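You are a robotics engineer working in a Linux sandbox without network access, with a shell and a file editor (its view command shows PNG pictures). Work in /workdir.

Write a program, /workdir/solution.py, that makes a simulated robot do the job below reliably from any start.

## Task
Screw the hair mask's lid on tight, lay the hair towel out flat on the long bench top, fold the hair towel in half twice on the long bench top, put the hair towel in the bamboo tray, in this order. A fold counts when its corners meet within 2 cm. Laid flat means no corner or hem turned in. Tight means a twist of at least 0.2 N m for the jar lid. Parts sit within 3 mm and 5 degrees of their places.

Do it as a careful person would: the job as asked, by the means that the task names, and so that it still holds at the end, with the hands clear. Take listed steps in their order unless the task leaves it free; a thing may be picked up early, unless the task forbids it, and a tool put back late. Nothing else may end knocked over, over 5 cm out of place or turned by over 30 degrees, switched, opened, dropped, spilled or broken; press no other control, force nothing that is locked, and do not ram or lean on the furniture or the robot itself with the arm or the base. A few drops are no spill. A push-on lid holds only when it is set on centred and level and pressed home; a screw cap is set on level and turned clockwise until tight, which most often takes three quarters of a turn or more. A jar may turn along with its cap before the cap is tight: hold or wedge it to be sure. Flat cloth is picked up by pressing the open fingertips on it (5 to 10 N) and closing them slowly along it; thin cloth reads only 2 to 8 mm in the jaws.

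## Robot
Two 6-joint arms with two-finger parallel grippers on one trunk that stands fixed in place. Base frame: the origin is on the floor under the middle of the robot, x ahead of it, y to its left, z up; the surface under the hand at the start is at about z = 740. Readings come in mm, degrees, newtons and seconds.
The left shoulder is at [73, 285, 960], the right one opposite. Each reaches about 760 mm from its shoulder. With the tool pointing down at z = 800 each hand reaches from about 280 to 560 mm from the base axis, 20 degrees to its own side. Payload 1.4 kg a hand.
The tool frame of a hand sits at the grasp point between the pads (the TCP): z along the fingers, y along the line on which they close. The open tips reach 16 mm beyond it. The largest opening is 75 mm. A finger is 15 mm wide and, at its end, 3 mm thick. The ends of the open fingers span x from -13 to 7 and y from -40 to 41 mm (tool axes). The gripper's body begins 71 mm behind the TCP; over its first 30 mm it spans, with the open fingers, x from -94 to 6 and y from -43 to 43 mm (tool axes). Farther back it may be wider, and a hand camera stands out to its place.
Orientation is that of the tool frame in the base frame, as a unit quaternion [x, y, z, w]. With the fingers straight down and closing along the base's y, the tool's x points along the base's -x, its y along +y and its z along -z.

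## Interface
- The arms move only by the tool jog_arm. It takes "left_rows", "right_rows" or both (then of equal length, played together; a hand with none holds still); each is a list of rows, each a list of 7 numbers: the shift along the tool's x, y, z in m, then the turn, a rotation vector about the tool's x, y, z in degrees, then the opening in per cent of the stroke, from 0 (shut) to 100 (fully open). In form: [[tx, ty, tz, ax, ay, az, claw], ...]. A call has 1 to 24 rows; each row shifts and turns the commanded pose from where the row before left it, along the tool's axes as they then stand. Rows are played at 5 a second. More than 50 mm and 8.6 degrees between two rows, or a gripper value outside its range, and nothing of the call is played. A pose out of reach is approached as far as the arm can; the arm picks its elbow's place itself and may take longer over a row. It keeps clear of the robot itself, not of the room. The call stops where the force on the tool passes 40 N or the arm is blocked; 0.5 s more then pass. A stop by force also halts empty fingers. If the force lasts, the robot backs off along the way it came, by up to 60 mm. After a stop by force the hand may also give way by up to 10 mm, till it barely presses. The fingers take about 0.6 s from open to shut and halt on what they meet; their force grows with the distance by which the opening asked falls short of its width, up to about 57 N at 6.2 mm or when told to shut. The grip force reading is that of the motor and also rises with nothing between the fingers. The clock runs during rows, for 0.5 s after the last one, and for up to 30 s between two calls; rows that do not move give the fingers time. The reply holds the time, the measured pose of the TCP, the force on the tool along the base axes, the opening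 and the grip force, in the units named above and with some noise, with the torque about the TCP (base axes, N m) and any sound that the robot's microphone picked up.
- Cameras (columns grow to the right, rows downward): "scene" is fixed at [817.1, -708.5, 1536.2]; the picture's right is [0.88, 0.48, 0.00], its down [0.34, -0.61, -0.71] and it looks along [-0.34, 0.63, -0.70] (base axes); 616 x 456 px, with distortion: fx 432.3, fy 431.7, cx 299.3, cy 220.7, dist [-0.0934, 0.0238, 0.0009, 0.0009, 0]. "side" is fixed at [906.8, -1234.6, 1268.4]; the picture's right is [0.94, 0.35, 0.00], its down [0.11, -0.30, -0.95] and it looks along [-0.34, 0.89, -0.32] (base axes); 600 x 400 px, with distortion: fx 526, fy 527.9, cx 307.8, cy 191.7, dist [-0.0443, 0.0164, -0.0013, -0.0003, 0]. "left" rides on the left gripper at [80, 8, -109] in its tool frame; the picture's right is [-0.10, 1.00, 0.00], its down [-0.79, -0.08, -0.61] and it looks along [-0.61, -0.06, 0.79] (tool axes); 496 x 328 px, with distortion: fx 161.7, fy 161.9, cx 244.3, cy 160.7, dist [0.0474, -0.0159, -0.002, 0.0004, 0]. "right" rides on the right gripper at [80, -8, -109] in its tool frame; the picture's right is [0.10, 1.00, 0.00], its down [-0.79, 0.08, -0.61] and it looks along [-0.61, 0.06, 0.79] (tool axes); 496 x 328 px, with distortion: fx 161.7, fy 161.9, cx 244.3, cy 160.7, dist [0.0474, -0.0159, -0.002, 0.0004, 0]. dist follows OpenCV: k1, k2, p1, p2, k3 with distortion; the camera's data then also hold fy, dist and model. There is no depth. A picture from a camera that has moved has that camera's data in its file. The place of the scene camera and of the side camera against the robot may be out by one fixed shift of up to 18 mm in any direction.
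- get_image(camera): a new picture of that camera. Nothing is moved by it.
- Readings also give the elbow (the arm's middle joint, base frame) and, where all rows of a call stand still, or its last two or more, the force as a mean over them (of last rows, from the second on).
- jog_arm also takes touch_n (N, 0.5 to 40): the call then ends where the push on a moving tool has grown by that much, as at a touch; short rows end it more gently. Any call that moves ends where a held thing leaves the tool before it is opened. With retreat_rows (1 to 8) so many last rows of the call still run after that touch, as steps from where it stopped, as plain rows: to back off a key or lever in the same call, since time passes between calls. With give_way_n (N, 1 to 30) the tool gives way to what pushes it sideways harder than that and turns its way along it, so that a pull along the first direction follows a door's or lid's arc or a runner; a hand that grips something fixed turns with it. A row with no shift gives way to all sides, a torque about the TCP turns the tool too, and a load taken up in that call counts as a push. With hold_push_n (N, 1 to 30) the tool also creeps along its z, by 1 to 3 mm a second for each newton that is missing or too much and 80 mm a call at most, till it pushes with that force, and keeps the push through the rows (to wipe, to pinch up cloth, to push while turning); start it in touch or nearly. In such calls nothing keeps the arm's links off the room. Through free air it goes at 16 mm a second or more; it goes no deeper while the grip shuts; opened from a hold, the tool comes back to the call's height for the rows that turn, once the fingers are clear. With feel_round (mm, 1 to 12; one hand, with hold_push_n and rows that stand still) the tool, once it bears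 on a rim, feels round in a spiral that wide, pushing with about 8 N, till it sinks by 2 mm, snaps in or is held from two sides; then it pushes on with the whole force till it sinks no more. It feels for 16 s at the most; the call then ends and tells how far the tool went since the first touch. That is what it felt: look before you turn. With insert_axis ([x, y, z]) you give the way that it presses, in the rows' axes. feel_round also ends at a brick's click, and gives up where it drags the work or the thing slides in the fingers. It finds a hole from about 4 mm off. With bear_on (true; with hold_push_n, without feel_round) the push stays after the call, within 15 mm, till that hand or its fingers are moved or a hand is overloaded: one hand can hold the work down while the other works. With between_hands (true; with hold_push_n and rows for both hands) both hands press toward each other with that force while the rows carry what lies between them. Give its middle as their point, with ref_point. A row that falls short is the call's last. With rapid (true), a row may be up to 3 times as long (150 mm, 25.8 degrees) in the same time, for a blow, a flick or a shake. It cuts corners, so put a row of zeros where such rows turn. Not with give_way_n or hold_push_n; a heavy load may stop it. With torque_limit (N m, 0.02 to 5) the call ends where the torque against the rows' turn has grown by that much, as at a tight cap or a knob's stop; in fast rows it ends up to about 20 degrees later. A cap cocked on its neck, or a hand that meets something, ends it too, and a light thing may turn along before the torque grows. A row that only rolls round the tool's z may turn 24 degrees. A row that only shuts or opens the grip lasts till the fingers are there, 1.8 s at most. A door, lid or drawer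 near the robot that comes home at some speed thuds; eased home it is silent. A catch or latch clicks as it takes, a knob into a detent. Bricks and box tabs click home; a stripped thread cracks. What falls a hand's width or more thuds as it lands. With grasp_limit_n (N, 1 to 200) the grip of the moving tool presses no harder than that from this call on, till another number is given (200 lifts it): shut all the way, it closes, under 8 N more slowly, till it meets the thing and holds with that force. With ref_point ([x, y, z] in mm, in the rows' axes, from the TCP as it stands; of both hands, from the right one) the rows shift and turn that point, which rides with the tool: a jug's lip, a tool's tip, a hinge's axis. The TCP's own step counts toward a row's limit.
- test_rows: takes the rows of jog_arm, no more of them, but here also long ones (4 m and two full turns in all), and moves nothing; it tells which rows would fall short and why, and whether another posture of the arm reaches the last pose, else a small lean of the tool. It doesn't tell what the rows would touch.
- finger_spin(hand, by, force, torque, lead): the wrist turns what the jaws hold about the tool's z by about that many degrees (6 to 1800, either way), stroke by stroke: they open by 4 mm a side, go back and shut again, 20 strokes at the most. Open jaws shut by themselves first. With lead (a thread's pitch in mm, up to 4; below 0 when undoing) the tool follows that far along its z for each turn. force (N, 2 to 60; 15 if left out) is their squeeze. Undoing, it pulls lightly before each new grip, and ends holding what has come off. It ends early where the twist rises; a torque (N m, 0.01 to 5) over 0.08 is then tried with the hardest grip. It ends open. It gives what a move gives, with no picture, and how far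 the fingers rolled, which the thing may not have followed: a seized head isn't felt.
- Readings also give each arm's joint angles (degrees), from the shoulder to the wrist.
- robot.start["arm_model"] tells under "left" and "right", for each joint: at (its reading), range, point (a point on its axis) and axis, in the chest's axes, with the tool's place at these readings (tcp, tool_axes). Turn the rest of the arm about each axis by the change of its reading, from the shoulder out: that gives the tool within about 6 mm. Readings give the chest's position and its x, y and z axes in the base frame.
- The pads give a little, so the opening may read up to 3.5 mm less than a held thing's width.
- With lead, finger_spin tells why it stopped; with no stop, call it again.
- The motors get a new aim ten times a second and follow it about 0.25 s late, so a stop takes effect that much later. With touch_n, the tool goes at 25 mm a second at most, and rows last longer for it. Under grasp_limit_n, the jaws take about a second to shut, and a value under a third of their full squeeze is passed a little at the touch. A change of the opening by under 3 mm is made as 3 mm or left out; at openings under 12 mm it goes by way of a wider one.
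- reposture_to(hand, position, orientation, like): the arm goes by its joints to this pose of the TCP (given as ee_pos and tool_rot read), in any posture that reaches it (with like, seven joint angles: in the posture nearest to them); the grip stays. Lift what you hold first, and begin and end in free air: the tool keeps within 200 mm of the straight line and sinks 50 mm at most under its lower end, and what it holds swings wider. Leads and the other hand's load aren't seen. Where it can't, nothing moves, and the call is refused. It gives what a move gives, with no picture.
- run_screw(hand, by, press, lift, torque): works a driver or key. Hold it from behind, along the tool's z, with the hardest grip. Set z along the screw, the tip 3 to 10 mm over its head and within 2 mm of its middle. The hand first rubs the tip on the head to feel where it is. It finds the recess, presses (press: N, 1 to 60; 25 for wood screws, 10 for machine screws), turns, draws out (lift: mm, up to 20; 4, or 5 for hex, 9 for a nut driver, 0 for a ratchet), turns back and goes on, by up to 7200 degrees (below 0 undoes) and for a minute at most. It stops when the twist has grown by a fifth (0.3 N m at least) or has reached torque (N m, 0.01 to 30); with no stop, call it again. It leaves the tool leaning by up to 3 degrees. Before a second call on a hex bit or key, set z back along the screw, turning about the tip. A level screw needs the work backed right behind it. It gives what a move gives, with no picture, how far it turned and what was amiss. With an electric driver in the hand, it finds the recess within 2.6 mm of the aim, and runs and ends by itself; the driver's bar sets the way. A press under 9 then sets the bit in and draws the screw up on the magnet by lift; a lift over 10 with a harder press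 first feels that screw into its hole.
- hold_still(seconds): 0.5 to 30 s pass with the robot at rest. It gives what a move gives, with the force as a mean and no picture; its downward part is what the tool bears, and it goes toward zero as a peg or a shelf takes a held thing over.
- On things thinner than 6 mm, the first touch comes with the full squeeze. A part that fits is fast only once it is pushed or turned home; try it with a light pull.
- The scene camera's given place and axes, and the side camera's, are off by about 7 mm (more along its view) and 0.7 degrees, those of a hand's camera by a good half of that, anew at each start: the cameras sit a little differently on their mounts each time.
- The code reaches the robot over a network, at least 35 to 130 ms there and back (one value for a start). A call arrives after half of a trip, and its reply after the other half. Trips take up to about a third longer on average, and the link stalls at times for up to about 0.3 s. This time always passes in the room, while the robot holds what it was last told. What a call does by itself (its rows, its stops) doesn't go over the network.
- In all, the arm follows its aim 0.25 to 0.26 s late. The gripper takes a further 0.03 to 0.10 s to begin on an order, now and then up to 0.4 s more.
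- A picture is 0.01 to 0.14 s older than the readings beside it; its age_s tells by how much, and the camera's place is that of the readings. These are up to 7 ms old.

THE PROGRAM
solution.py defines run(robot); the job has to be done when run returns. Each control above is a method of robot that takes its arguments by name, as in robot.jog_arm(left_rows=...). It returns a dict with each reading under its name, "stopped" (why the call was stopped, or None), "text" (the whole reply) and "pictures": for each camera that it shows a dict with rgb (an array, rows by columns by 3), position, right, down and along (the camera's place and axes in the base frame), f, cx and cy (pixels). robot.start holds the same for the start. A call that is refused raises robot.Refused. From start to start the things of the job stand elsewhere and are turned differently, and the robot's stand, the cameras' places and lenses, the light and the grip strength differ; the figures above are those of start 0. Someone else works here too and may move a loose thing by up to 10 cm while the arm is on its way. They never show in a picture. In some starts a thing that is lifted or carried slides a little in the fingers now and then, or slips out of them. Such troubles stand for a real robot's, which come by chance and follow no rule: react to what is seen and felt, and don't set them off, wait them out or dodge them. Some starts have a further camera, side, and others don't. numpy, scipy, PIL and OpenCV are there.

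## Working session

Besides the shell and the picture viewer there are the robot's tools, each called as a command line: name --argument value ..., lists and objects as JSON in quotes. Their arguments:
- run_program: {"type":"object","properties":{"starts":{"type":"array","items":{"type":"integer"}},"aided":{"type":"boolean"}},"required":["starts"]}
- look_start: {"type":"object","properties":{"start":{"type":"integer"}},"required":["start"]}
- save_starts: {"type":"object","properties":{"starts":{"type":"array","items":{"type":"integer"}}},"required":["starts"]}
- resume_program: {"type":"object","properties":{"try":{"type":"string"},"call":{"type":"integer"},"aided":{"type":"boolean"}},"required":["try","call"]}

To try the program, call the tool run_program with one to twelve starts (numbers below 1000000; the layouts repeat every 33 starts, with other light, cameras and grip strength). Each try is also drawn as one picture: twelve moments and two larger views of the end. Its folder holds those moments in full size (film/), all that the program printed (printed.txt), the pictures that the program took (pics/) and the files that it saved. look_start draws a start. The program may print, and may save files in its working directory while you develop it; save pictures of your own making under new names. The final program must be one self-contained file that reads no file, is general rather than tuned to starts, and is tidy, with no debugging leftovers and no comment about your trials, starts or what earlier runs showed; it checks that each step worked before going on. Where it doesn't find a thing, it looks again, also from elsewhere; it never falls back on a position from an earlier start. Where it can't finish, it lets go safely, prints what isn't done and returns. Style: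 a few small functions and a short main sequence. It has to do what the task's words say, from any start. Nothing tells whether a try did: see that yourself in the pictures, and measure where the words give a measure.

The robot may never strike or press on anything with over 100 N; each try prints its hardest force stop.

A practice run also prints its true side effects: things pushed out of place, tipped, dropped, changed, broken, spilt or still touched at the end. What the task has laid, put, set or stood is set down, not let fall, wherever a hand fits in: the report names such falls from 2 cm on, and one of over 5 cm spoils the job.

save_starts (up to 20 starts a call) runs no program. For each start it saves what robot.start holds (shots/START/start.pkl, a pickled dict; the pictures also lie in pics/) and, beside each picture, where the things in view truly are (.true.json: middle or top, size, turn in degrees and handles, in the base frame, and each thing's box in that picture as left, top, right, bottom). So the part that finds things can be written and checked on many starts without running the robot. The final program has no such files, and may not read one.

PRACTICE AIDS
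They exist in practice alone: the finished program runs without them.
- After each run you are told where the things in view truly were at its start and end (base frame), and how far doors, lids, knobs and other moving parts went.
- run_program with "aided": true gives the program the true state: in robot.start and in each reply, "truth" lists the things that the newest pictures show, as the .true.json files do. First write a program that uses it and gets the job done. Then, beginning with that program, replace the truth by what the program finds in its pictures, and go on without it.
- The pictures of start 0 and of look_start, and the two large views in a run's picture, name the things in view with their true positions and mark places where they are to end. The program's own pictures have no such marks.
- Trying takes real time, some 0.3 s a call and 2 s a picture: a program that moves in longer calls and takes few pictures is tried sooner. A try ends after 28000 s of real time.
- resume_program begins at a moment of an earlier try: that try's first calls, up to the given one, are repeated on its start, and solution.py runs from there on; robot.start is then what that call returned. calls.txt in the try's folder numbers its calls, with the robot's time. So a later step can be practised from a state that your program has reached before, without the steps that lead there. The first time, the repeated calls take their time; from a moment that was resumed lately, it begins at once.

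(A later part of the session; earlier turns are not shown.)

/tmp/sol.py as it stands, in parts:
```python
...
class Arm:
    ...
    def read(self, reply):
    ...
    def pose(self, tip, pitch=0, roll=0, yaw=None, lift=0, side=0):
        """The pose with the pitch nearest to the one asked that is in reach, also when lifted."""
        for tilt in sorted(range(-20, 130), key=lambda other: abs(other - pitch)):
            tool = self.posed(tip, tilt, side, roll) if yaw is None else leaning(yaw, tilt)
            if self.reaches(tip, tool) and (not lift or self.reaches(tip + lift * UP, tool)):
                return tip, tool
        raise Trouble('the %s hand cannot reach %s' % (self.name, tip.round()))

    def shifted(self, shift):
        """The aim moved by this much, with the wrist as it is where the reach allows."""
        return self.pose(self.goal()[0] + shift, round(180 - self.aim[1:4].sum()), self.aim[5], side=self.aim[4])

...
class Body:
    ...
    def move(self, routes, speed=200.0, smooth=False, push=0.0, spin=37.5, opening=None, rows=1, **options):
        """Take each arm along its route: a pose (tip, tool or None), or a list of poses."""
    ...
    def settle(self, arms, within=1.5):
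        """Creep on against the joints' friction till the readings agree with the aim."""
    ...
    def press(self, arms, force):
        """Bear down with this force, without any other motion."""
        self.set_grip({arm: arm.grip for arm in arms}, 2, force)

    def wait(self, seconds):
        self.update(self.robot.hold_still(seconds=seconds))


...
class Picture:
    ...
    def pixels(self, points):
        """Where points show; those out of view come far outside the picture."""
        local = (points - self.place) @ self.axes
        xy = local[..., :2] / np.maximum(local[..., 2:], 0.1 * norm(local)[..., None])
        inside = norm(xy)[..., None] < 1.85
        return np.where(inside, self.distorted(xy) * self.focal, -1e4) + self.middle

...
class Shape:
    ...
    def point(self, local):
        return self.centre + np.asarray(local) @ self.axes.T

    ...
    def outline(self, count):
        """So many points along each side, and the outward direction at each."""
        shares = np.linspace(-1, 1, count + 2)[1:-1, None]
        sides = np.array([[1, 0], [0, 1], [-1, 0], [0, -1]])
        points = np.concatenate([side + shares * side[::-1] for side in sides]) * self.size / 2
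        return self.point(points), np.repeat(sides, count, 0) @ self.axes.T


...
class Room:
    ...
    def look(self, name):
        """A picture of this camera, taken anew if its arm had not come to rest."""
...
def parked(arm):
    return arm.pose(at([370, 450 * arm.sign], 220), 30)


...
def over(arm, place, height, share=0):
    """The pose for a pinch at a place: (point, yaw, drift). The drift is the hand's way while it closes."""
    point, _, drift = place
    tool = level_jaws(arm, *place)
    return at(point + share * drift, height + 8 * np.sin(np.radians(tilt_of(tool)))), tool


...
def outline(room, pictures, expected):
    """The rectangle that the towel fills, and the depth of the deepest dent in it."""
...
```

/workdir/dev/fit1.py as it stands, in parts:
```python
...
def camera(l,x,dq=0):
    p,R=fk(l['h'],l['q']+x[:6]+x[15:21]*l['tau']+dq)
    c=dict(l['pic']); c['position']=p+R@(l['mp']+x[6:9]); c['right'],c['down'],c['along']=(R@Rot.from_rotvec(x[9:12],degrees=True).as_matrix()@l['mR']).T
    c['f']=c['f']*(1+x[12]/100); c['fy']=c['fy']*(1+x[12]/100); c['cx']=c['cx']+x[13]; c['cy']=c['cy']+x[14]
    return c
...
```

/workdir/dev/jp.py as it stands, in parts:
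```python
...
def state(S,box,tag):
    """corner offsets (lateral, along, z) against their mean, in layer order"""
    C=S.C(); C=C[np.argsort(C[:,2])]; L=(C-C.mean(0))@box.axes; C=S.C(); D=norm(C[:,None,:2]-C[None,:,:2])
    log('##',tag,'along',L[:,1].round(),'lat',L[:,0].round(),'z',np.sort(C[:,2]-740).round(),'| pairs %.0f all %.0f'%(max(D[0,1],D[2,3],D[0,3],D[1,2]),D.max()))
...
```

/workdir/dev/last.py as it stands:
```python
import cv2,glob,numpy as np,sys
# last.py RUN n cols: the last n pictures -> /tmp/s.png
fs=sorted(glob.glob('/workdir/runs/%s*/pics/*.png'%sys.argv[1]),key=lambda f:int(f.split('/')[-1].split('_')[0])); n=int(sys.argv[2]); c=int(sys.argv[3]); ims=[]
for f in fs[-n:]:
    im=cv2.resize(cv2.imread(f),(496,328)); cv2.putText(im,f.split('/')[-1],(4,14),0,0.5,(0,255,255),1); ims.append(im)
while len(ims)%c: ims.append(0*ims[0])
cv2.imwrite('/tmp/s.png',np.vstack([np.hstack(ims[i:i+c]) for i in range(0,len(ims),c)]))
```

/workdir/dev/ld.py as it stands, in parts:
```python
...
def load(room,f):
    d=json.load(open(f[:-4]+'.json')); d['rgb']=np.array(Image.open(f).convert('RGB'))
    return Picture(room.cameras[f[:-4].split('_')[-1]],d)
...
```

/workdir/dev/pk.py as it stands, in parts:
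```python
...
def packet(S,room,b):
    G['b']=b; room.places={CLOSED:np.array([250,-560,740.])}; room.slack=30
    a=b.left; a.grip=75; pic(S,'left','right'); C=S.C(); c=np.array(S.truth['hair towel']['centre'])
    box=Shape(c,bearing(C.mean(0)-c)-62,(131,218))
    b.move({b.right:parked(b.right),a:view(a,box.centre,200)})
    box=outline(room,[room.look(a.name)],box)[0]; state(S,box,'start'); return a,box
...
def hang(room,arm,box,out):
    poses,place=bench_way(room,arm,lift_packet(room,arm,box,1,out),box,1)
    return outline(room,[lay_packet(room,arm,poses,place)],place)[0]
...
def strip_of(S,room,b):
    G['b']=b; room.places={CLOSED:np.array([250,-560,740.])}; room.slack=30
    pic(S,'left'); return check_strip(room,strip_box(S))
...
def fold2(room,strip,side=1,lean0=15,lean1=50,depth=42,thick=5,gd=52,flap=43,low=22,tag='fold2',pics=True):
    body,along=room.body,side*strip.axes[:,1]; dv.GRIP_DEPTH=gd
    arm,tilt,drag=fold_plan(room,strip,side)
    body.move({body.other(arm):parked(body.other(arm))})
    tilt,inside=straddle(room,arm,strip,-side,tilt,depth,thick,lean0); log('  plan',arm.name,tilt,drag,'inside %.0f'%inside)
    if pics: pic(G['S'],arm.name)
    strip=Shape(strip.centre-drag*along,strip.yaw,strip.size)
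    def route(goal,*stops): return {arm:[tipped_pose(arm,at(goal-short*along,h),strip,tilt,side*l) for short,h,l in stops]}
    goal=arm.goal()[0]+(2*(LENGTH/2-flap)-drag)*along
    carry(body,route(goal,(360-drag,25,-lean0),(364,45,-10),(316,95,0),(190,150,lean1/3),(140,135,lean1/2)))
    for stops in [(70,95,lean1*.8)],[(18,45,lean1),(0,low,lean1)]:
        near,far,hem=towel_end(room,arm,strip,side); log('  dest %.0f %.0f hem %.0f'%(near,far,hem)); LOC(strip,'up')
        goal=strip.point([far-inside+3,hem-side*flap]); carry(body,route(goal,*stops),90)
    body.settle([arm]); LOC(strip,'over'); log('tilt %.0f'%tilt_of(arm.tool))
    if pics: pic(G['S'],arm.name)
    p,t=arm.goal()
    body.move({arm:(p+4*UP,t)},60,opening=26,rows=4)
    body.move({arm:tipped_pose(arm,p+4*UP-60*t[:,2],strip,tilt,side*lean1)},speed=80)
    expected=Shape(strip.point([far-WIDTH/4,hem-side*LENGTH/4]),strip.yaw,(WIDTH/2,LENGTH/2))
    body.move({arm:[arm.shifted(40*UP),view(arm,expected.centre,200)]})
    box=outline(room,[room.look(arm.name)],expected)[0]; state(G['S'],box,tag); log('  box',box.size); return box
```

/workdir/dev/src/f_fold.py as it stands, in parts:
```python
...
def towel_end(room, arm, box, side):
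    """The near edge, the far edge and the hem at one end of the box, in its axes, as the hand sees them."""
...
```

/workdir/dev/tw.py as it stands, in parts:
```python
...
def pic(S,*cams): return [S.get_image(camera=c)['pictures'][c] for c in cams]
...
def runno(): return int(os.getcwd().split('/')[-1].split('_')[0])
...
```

```bash
cd /workdir; mkdir -p dev/cs; cat >> dev/pk.py <<'EOF'
def shots(room,arm,box,tag):
    """pictures of the corner stack with the truth"""
    S=G['S']; b=room.body; arm.grip=75; pics={}
    for name,(x,y),h,t,yaw in (('top',(-15,-35),75,0,0),('end',(10,-10),70,25,-90),('steep',(15,-35),50,5,-90)):
        try: b.move({arm:arm.pose(at(box.point(np.array([131,box.size[1]])/2+[x,y]),h),t,yaw=box.yaw+yaw)},spin=45); pics[name]=room.look(arm.name)
        except Trouble as e: log('no view',name)
    n=len(glob.glob('/workdir/dev/cs/*.pkl'))
    for p in pics.values(): p.camera=copy.copy(p.camera); p.camera.arm=copy.deepcopy(p.camera.arm)
    pickle.dump(dict(pics=pics,C=S.C(),box=box,tag='%d %s'%(runno(),tag),bench=room.bench),open('/workdir/dev/cs/%03d.pkl'%n,'wb'))
EOF
cat > solution.py <<'EOF'
import sys; sys.path.insert(0,'/workdir/dev')
from pk import *
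@guard
def run(S,room,b):
    a,box=packet(S,room,b); shots(room,a,box,'start')
    for i in range(5):
        box=hang(room,a,box,88); state(S,box,'even %d'%i); log('   box',box.centre,box.size,'%.0f'%box.yaw); shots(room,a,box,'even %d'%i)
EOF
```

```text
(no output)
```

resume_program --try "runs/063_start47" --call 316 --aided true

```text
start 47: the program ran to its end; ended at 707 s after 163 calls; force stops 0; side effects: hair towel is still touched; picture: runs/092_start47/film.png
truly, at the start (base frame, mm): hair mask jar middle [458.0, -316.0, 768.0], turned -129.0 degrees; jar lid middle [313.0, -406.0, 752.0], turned 141.0 degrees; hair towel middle [648.0, -372.0, 758.0], its own corners [[640.0, -240.0, 752.0], [741.0, -302.0, 743.0], [776.0, -395.0, 753.0], [557.0, -466.0, 743.0]], 34% lying open; long bench top top [635.0, 135.0, 740.0], turned -90.0 degrees; towel basket top [465.0, 351.0, 745.0], turned -91.0 degrees; jar board middle [336.0, -303.0, 744.0], turned -110.0 degrees
truly, at the end (base frame, mm): hair mask jar middle [272.0, -527.0, 768.0], turned -73.0 degrees; jar lid middle [272.0, -527.0, 792.0], turned 122.0 degrees; hair towel middle [415.0, -179.0, 755.0], its own corners [[430.0, -114.0, 743.0], [413.0, -85.0, 745.0], [408.0, -80.0, 743.0], [394.0, -72.0, 761.0]], 25% lying open; long bench top top [635.0, 135.0, 740.0], turned -90.0 degrees; towel basket top [465.0, 351.0, 745.0], turned -91.0 degrees; jar board middle [336.0, -303.0, 744.0], turned -110.0 degrees; bamboo tray middle [465.0, 351.0, 755.0], turned -91.0 degrees
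```

```bash
cd /workdir; grep -E "##|box|ERROR|no view" runs/092_start47/log.txt | cut -c1-190; ls dev/cs
```

```text
## start along [ 1. -1.  8. -7.] lat [ 1.  4.  1. -6.] z [ 3.  8. 14. 22.] | pairs 16 all 16
## even 0 along [-15.  -3.  10.   8.] lat [-1.  3.  3. -5.] z [ 3.  3.  3. 29.] | pairs 24 all 25
   box [404.6 -22.2 740. ] [144.5 226.4] 20
## even 1 along [-22.   6.   1.  15.] lat [-1.  4.  3. -6.] z [ 3.  3.  8. 31.] | pairs 38 all 38
   box [391.  -27.9 740. ] [145.2 213.7] 24
## even 2 along [-23.  -1.   6.  17.] lat [-4.  2.  4. -2.] z [ 3.  3.  3. 26.] | pairs 40 all 40
   box [399.  -91.4 740. ] [146.  216.4] 29
## even 3 along [-28.   1.   8.  20.] lat [-5.  3.  4. -2.] z [ 3.  3.  3. 26.] | pairs 48 all 48
   box [ 416.6 -158.6  740. ] [147.2 227.7] 35
## even 4 along [-31.   2.   9.  20.] lat [-3.  3.  3. -2.] z [ 3.  3.  3. 25.] | pairs 51 all 51
   box [ 420.2 -203.2  740. ] [147. 228.] 41
no view top
000.pkl
001.pkl
002.pkl
003.pkl
004.pkl
005.pkl
```

```bash
cd /workdir/dev; cat > cs_show.py <<'EOF'
import sys; sys.path.insert(0,'/workdir/dev')
from dv import *
ids=[int(x) for x in sys.argv[2:]]; names=sys.argv[1].split(','); cols=[]
for i in ids:
    D=pickle.load(open('/workdir/dev/cs/%03d.pkl'%i,'rb')); col=[]
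    for n in names:
        if n not in D['pics']: col.append(np.zeros((300,390,3),np.uint8)); continue
        p=D['pics'][n]; px=p.pixels(D['C']); c=px.mean(0); s=3
        M=np.array([[s,0,230-s*c[0]],[0,s,130-s*c[1]]]) if n!='top' else np.array([[s,0,250-s*c[0]],[0,s,230-s*c[1]]])
        im=cv2.warpAffine(np.clip(p.rgb*1.3,0,255).astype(np.uint8)[...,::-1].copy(),M,(390,300),flags=cv2.INTER_CUBIC)
        for k,q in enumerate(px): cv2.circle(im,tuple((M@[*q,1]).round().astype(int).tolist()),2,[(0,0,255),(0,255,0),(0,255,255),(255,0,255)][k],-1)
        cv2.putText(im,'%d %s'%(i,D['tag']),(4,14),0,0.5,(0,255,255),1); col.append(im)
    cols.append(np.vstack(col))
cv2.imwrite('/tmp/s.png',np.hstack(cols))
EOF
python cs_show.py top,end,steep 0 1 2 4; grep -v sway ../runs/092_start47/log.txt | cut -c1-150 | head -24
```

```text
## start along [ 1. -1.  8. -7.] lat [ 1.  4.  1. -6.] z [ 3.  8. 14. 22.] | pairs 16 all 16
  end left -69 67 hem 121
    touch [22] (59,122,3) (62,120,8) (60,129,14) (53,113,21) top 45.0 tips [21. 94. 12. 75.]
    down [23] (59,122,3) (62,120,8) (60,129,14) (53,112,21) top 45.0 tips [21. 94.  8. 75.]
   STOP 26 stopped in row 6 (left hand): the held thing left the tool; the commanded pose i
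    straddled [29] (56,84,7) (56,85,15) (55,89,23) (46,97,54) top 54.0 tips [19. 69. 10. 13.]
    up [30] (53,44,220) (54,45,228) (52,50,237) (42,57,268) top 268.0 tips [ 16.  30. 225.  12.]
    over [33] (36,68,16) (36,69,24) (35,75,33) (26,82,64) top 64.0 tips [ 1. 56. 19. 12.]
## even 0 along [-15.  -3.  10.   8.] lat [-1.  3.  3. -5.] z [ 3.  3.  3. 29.] | pairs 24 all 25
   box [404.6 -22.2 740. ] [144.5 226.4] 20
  end left -68 83 hem 107
    touch [50] (61,87,3) (64,96,5) (64,104,3) (56,104,34) top 40.0 tips [19. 84.  9. 74.]
    down [51] (61,88,3) (65,95,5) (64,101,3) (55,103,36) top 42.0 tips [19. 85.  6. 74.]
   STOP 54 stopped in row 5 (left hand): the held thing left the tool; the commanded pose i
    straddled [57] (58,61,3) (58,66,13) (58,70,8) (46,88,55) top 61.0 tips [18. 52. 10. 14.]
    up [58] (58,24,218) (57,28,228) (57,33,224) (46,48,271) top 274.0 tips [ 17.  15. 227.  14.]
    over [64] (40,65,11) (39,71,21) (39,74,16) (29,93,63) top 66.0 tips [-0. 57. 19. 14.]
## even 1 along [-22.   6.   1.  15.] lat [-1.  4.  3. -6.] z [ 3.  3.  8. 31.] | pairs 38 all 38
   box [391.  -27.9 740. ] [145.2 213.7] 24
  end left -66 89 hem 104
    touch [81] (58,72,2) (62,95,8) (62,100,3) (52,107,33) top 45.0 tips [21. 80.  8. 75.]
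    down [82] (58,72,2) (62,95,8) (62,100,3) (52,107,33) top 46.0 tips [22. 81.  7. 75.]
    straddled [87] (57,63,7) (60,65,10) (61,70,5) (56,80,37) top 62.0 tips [21. 54.  8. 15.]
    up [88] (54,20,222) (58,22,225) (59,27,220) (53,36,252) top 271.0 tips [ 20.  11. 225.  14.]
```

View /tmp/s.png

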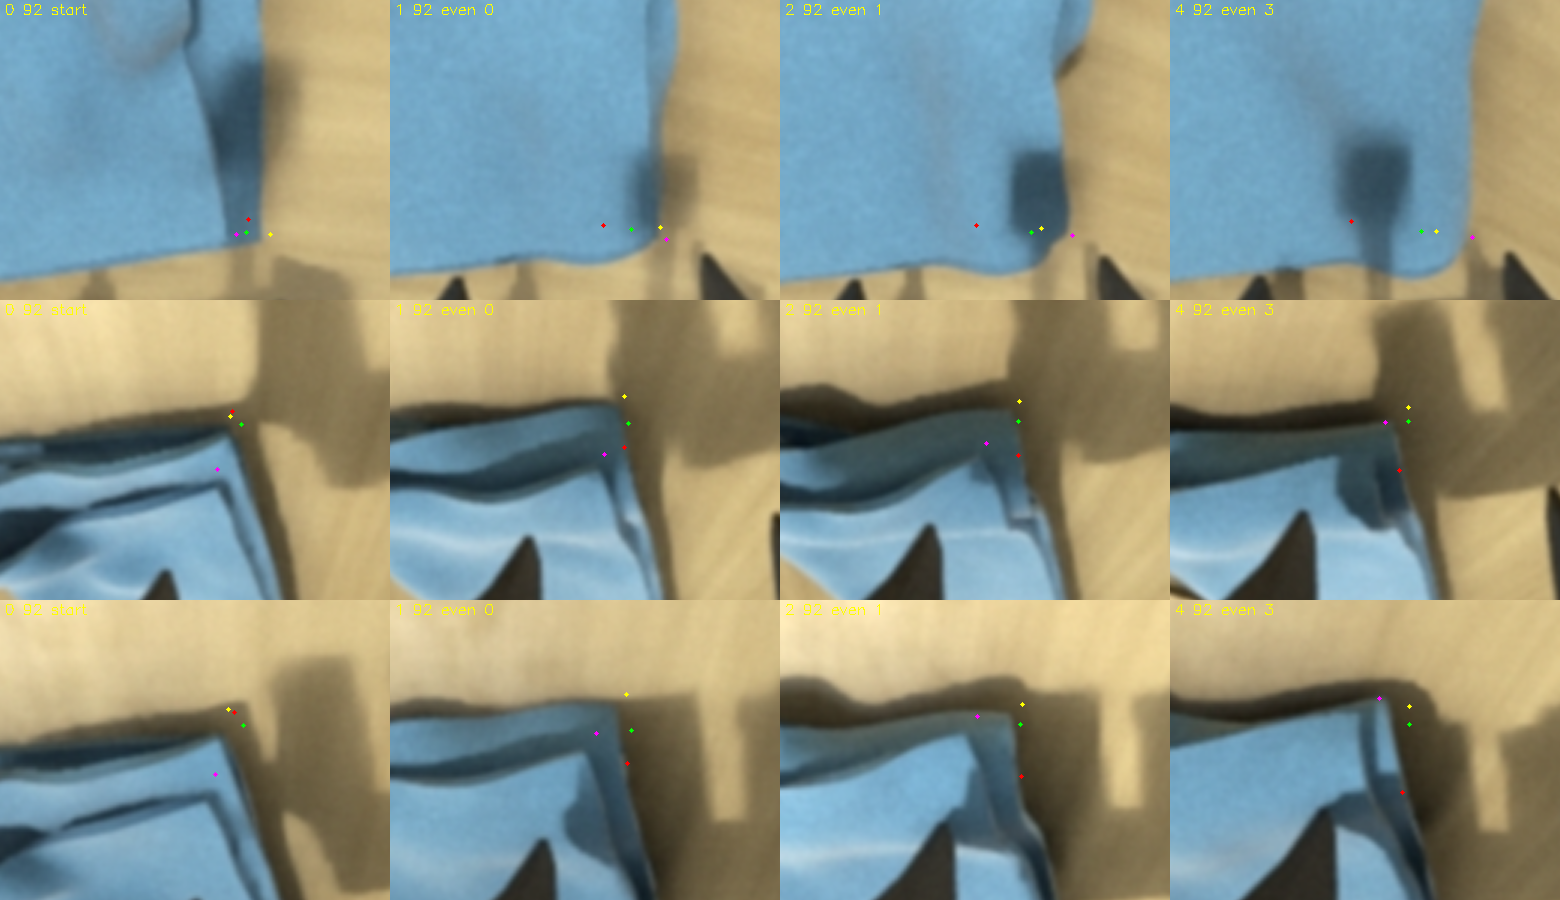

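```bash
cd /workdir; cat >> dev/pk.py <<'EOF'
def nudge(room,arm,box,by,inx=22,iny=9,span=72,push=5,tag='',back=0):
    b=room.body; o=box.axes[:,1]; arm.grip=span
    b.move({arm:arm.pose(at(box.point([box.size[0]/2-60,box.size[1]/2-10]),75),0,yaw=box.yaw)})
    near,far,hem=towel_end(room,arm,box,1); log('  end %.0f %.0f hem %.0f'%(near,far,hem))
    place=(box.point([far-inx,hem-iny-span/2]),box.yaw,-by/2*o)
    b.move({arm:[over(arm,place,55),over(arm,place,35)]},speed=130); b.settle([arm],2.0)
    b.move({arm:over(arm,place,10)},speed=25); b.press([arm],push); LOC(box,'pressed')
    b.move({arm:over(arm,place,10,1)},push=push,opening=span-by,rows=5); b.press([arm],push); LOC(box,'closed')
    if back:
        b.move({arm:over(arm,place,10,1-back/by)},push=push,opening=span-by+back,rows=4); LOC(box,'back')
    b.move({arm:arm.shifted(60*UP)},speed=60); LOC(box,'left'); pic(G['S'],arm.name); state(G['S'],box,tag)
EOF
cat > solution.py <<'EOF'
import sys; sys.path.insert(0,'/workdir/dev')
from pk import *
@guard
def run(S,room,b):
    a,box=packet(S,room,b); shots(room,a,box,'start')
    nudge(room,a,box,22,tag='22'); shots(room,a,box,'nudge 22')
    nudge(room,a,box,34,tag='34'); shots(room,a,box,'nudge 34'); b.wait(10); pic(S,'left'); state(S,box,'later')
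EOF
```

```text
(no output)
```

resume_program --try "runs/078_start48" --call 332 --aided true

```text
start 48: the program ran to its end; ended at 588 s after 51 calls; force stops 0; side effects: none; picture: runs/093_start48/film.png
truly, at the start (base frame, mm): hair mask jar middle [346.0, -396.0, 773.0], turned 82.0 degrees; jar lid middle [397.0, -480.0, 747.0], turned -69.0 degrees; hair towel middle [619.0, -405.0, 760.0], its own corners [[562.0, -298.0, 743.0], [685.0, -320.0, 743.0], [686.0, -334.0, 762.0], [594.0, -508.0, 743.0]], 28% lying open; long bench top top [635.0, 135.0, 740.0], turned -90.0 degrees; towel basket top [464.0, 283.0, 745.0], turned -72.0 degrees; jar board middle [326.0, -295.0, 744.0], turned -94.0 degrees; bamboo tray middle [464.0, 283.0, 755.0], turned -72.0 degrees
truly, at the end (base frame, mm): hair mask jar middle [279.0, -525.0, 768.0], turned 163.0 degrees; jar lid middle [279.0, -525.0, 792.0], turned -159.0 degrees; hair towel middle [455.0, -99.0, 752.0], its own corners [[490.0, 21.0, 750.0], [487.0, 23.0, 743.0], [489.0, -3.0, 762.0], [487.0, 24.0, 756.0]], 28% lying open; long bench top top [635.0, 135.0, 740.0], turned -90.0 degrees; towel basket top [464.0, 283.0, 745.0], turned -72.0 degrees; jar board middle [326.0, -295.0, 744.0], turned -94.0 degrees; bamboo tray middle [464.0, 283.0, 755.0], turned -72.0 degrees
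```

```bash
cd /workdir; grep -v sway runs/093_start48/log.txt | cut -c1-150; cd dev; python cs_show.py top,end,steep 6 7 8
```

```text
## start along [  8.   6.   8. -22.] lat [ 3.  6.  0. -9.] z [ 3.  9. 15. 23.] | pairs 33 all 33
  end -82 56 hem 140
    pressed [23] (58,144,9) (54,145,2) (46,114,23) (52,146,15) top 35.0 tips [32. 95. 12. 72.]
    closed [25] (60,123,8) (56,126,3) (43,97,48) (53,126,15) top 50.0 tips [34. 86. 13. 49.]
    left [26] (55,149,10) (51,150,3) (46,122,22) (51,150,16) top 34.0 tips [32. 86. 66. 49.]
## 22 along [  7.   6.   7. -20.] lat [ 0.  4.  0. -5.] z [ 3. 10. 16. 22.] | pairs 28 all 28
  end -84 55 hem 143
    pressed [39] (54,149,9) (51,150,2) (48,121,22) (50,150,17) top 33.0 tips [34. 98. 12. 72.]
    closed [41] (55,123,8) (52,125,3) (45,97,54) (51,126,15) top 55.0 tips [33. 86. 14. 37.]
    left [42] (52,156,10) (50,158,3) (47,132,23) (50,159,16) top 33.0 tips [34. 82. 74. 37.]
## 34 along [  7.   4.   8. -19.] lat [-0.  3.  0. -3.] z [ 3. 10. 16. 22.] | pairs 27 all 27
## later along [  7.   4.   8. -19.] lat [-0.  3.  0. -3.] z [ 3. 10. 16. 22.] | pairs 27 all 27
```

View /tmp/s.png

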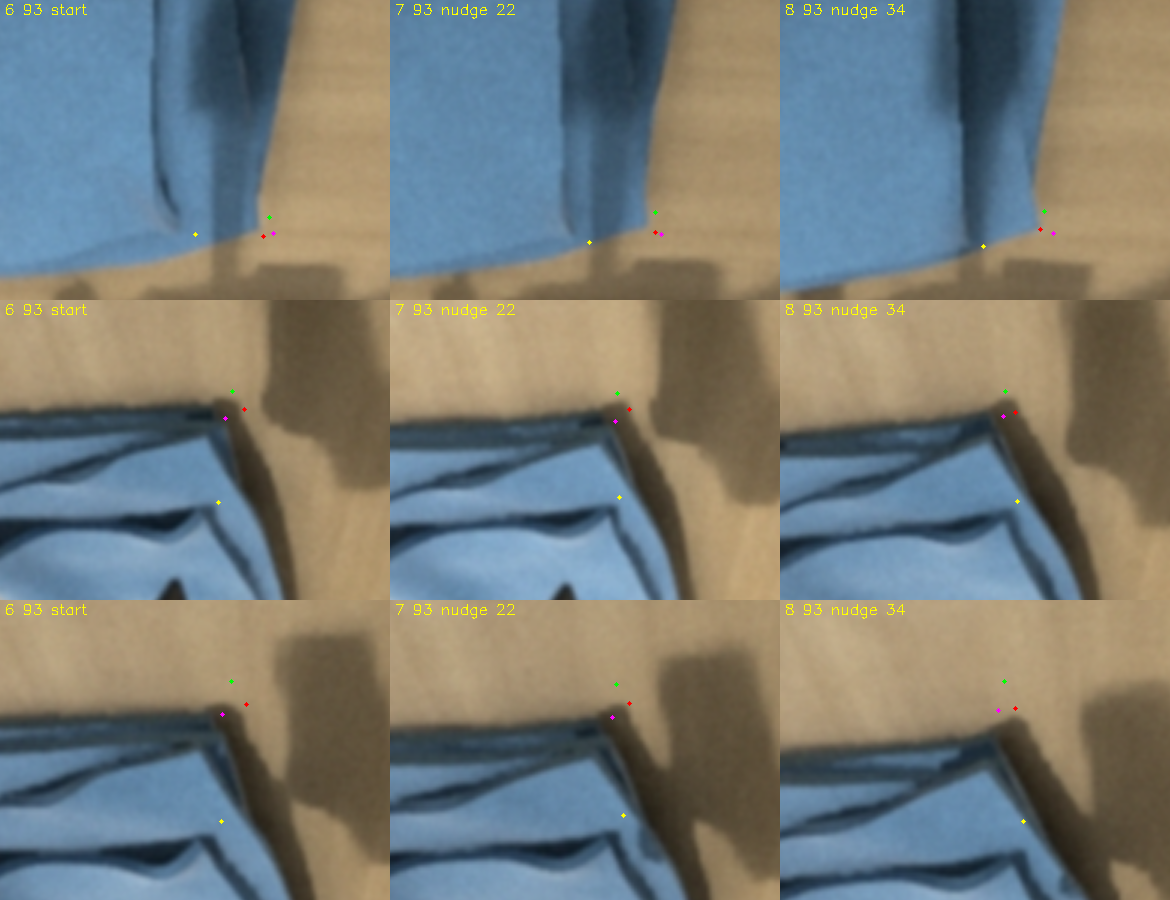

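```bash
cd /workdir; python - <<'EOF'
p='/workdir/dev/pk.py'; s=open(p).read()
s=s.replace("(316,95,0),(190,150,lean1/3),(140,135,lean1/2)))","(316,95,lean1*.3),(230,140,lean1),(190,150,lean1),(140,135,lean1)))").replace("[(70,95,lean1*.8)]","[(70,95,lean1)]")
s=s.replace("box=outline(room,[room.look(arm.name)],expected)[0]; state(G['S'],box,tag); log('  box',box.size); return box","box=outline(room,[room.look(arm.name)],expected)[0]; state(G['S'],box,tag); log('  box',box.size)\n    body.move({arm:parked(arm)}); shots(room,body.left,box,tag); return box")
open(p,'w').write(s)
EOF
cat > solution.py <<'EOF'
import sys; sys.path.insert(0,'/workdir/dev')
from pk import *
@guard
def run(S,room,b):
    strip=strip_of(S,room,b)
    fold2(room,strip,lean0=30,lean1=45,gd=24,flap=38)
EOF
```

```text
(no output)
```

resume_program --try "runs/051_start13" --call 133 --aided true

```text
start 13: the program ran to its end; ended at 249 s after 44 calls; force stops 0; side effects: none; picture: runs/094_start13/film.png
truly, at the start (base frame, mm): hair mask jar middle [363.0, -487.0, 768.0], turned 156.0 degrees; jar lid middle [368.0, -353.0, 753.0], turned -7.0 degrees; hair towel middle [632.0, -355.0, 760.0], its own corners [[559.0, -262.0, 743.0], [686.0, -261.0, 743.0], [757.0, -326.0, 752.0], [597.0, -461.0, 750.0]], 28% lying open; long bench top top [635.0, 135.0, 740.0], turned -90.0 degrees; towel basket top [472.0, 290.0, 745.0], turned -104.0 degrees; jar board middle [343.0, -277.0, 744.0], turned -111.0 degrees; bamboo tray middle [472.0, 290.0, 755.0], turned -104.0 degrees
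truly, at the end (base frame, mm): hair mask jar middle [363.0, -487.0, 768.0], turned 156.0 degrees; jar lid middle [368.0, -354.0, 753.0], turned -7.0 degrees; hair towel middle [478.0, -42.0, 753.0], its own corners [[484.0, 90.0, 743.0], [495.0, 84.0, 746.0], [499.0, 79.0, 753.0], [517.0, 53.0, 764.0]], 29% lying open; long bench top top [635.0, 135.0, 740.0], turned -90.0 degrees; towel basket top [472.0, 290.0, 745.0], turned -104.0 degrees; bamboo tray middle [472.0, 290.0, 755.0], turned -104.0 degrees; jar board middle [343.0, -277.0, 744.0], turned -111.0 degrees
```

```bash
cd /workdir; grep -v sway runs/094_start13/log.txt | cut -c1-190 | tail -n +5; python dev/last.py 094 9 3
```

```text
  end right -64 73 hem -216
    touch [15] (66,222,3) (73,218,6) (59,-214,12) (64,-211,3) top 23.0 tips [  50. -205.    8.   60.]
    down [16] (66,222,3) (73,218,6) (59,-214,12) (64,-211,3) top 23.0 tips [  49. -205.    7.   60.]
    straddled [21] (73,204,3) (81,194,6) (56,-208,33) (60,-197,7) top 33.0 tips [  52. -192.    8.    7.]
  plan right 24 0 inside 21
  dest -4 84 hem 207
    up [25] (73,204,3) (81,194,6) (57,62,145) (61,45,130) top 145.0 tips [ 51.  46. 128.   6.]
  dest -31 85 hem 207
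    up [27] (73,204,3) (81,194,6) (71,119,104) (77,102,89) top 104.0 tips [ 67. 102.  87.   6.]
    over [32] (79,214,3) (86,205,6) (71,185,38) (80,170,25) top 61.0 tips [ 71. 171.  22.   6.]
tilt 57
## fold2 along [ 17.   8.   2. -28.] lat [-10.  -1.   1.  10.] z [ 3.  6. 13. 24.] | pairs 50 all 50
  box [158.7 237.8]
```

View /tmp/s.png

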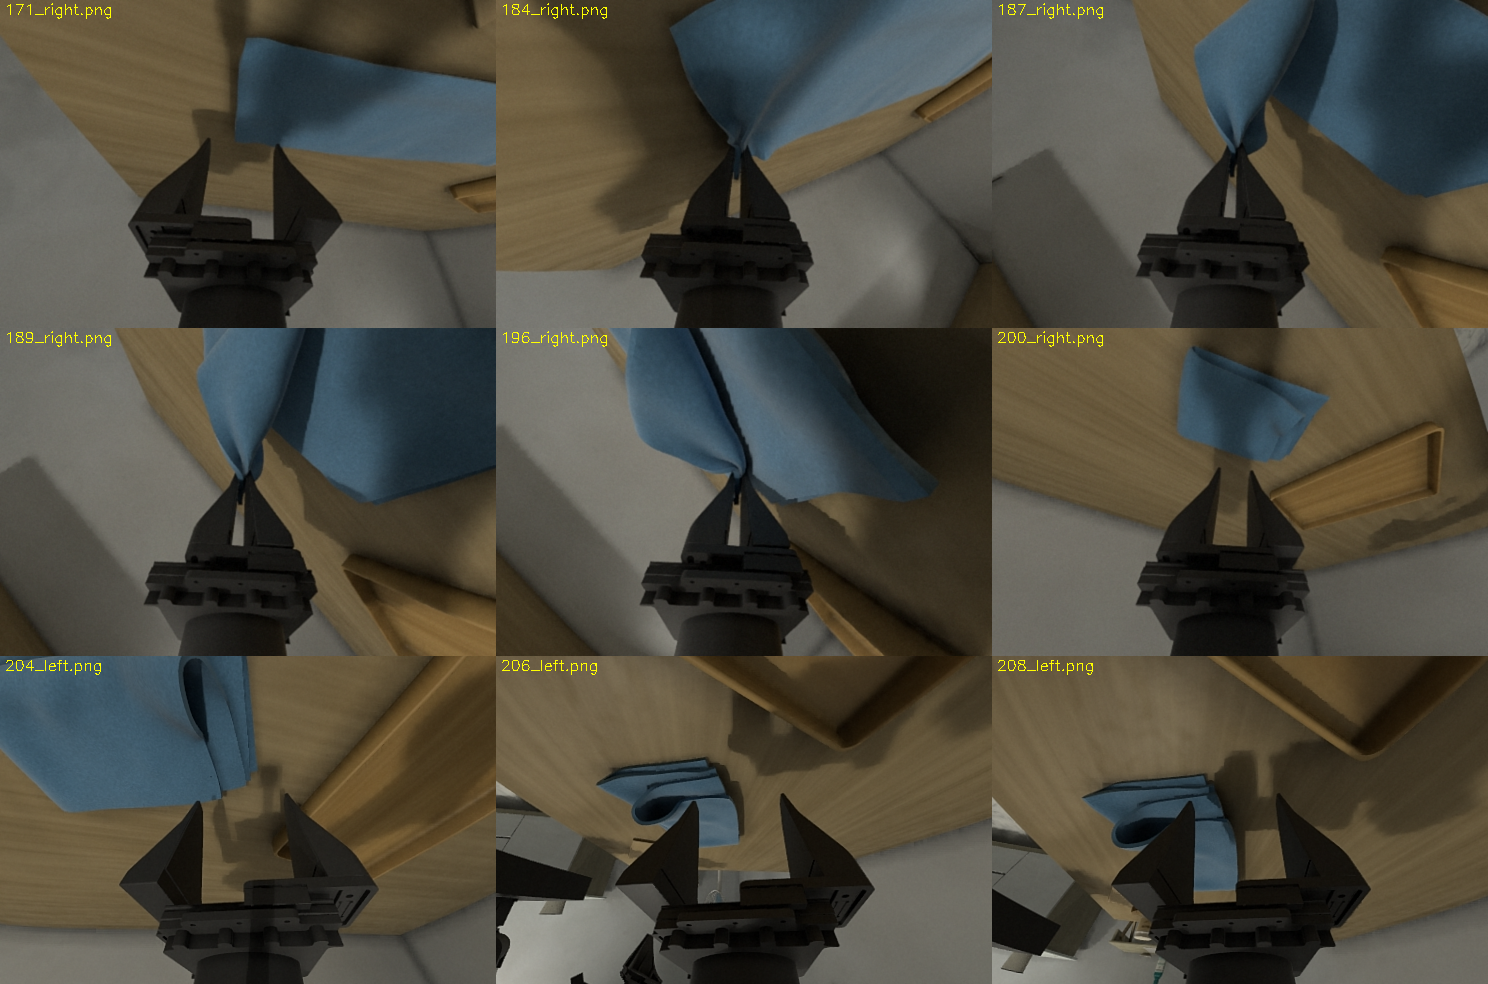

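```bash
cd /workdir; for d in runs/0[3-7]*; do if grep -qE "strip_box|fold_across|fold2" $d/solution.py 2>/dev/null; then echo "== $d: $(grep -vE '^import|^from|@guard' $d/solution.py | grep -E 'pinch|straddle|fold_across|fold2|lean' | head -3 | tr -s ' ' | tr '\n' ';' | cut -c1-230)"; grep -E "PAIRS|##|laid|folded|done" $d/log.txt | tail -1 | cut -c1-150; fi; done 2>/dev/null | head -80
```

```text
== runs/040_start13:  pinch(b,{a:(box.point(m),box.yaw,np.zeros(3))},70,8); pic(S,'right'); loc(S,box,'pinched2'); T=a.goal()[1];
== runs/041_start13:  T=rotation(7*box.axes[:,0])@leaning(box.yaw,24); Q=lambda y,h,x=8: (at(box.point([x,y]),h),T); b.move({a:Q(-186,7)},push=7,opening=0,rows=10); b.press([a],7); pic(S,'right'); loc(S,box,'pinched'); T=leaning(box.yaw,24);
== runs/046_start13:  p=fold_across(room,box,1); low_look(S,room,p,'low'); a=b.left; a.grip=0; T=leaning(p.yaw,0);
    PAIRS 01 17 23 13 | 03 26 12 10 | all 26 open 0.27
== runs/047_start13:  p=fold_across(room,box,1);
    PAIRS 01 17 23 17 | 03 23 12 5 | all 23 open 0.26
== runs/048_start13:  p=fold_across(room,box,1);
    PAIRS 01 17 23 23 | 03 41 12 11 | all 41 open 0.28
== runs/050_start13:  p=fold_across(room,box,1);
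== runs/051_start13:  p=fold_across(room,box,1);
    PAIRS 01 9 23 30 | 03 41 12 9 | all 41 open 0.27
== runs/052_start13:  tilt,inside=straddle(room,arm,strip,side,0,42,5,14); def way(*stops): return {arm:[dv.leaned(arm,at(start+o*out,h),tipped(strip,tilt,side*l),out) for o,h,l in stops]}; carry(b,way((-5,25,20),(-25,60,50),(-28,65,75))); LOC(strip,'
    PAIRS 01 8 23 17 | 03 19 12 4 | all 19 open 0.27
== runs/053_start13:  tilt,inside=straddle(room,arm,strip,side,0,42,5,14); def way(*stops): return {arm:[dv.leaned(arm,at(start+o*out,h),tipped(strip,tilt,side*l),out) for o,h,l in stops]}; carry(b,way((-5,25,25),(-15,55,55),(-15,60,78))); LOC(strip,'
    PAIRS 01 8 23 20 | 03 15 12 9 | all 20 open 0.27
== runs/054_start13:  p=fold_across(room,box,1);
    PAIRS 01 9 23 34 | 03 44 12 2 | all 44 open 0.28
== runs/055_start13:  p=fold_across(room,box,1);
    PAIRS 01 9 23 6 | 03 433 12 432 | all 436 open 0.51
== runs/056_start13:  p=fold_across(room,box,1);
    PAIRS 01 9 23 6 | 03 433 12 432 | all 436 open 0.51
== runs/057_start13:  p=fold_across(room,box,1);
    PAIRS 01 9 23 25 | 03 19 12 15 | all 25 open 0.27
== runs/058_start13:  p=fold_across(room,box,1);
    PAIRS 01 9 23 28 | 03 23 12 14 | all 28 open 0.27
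```

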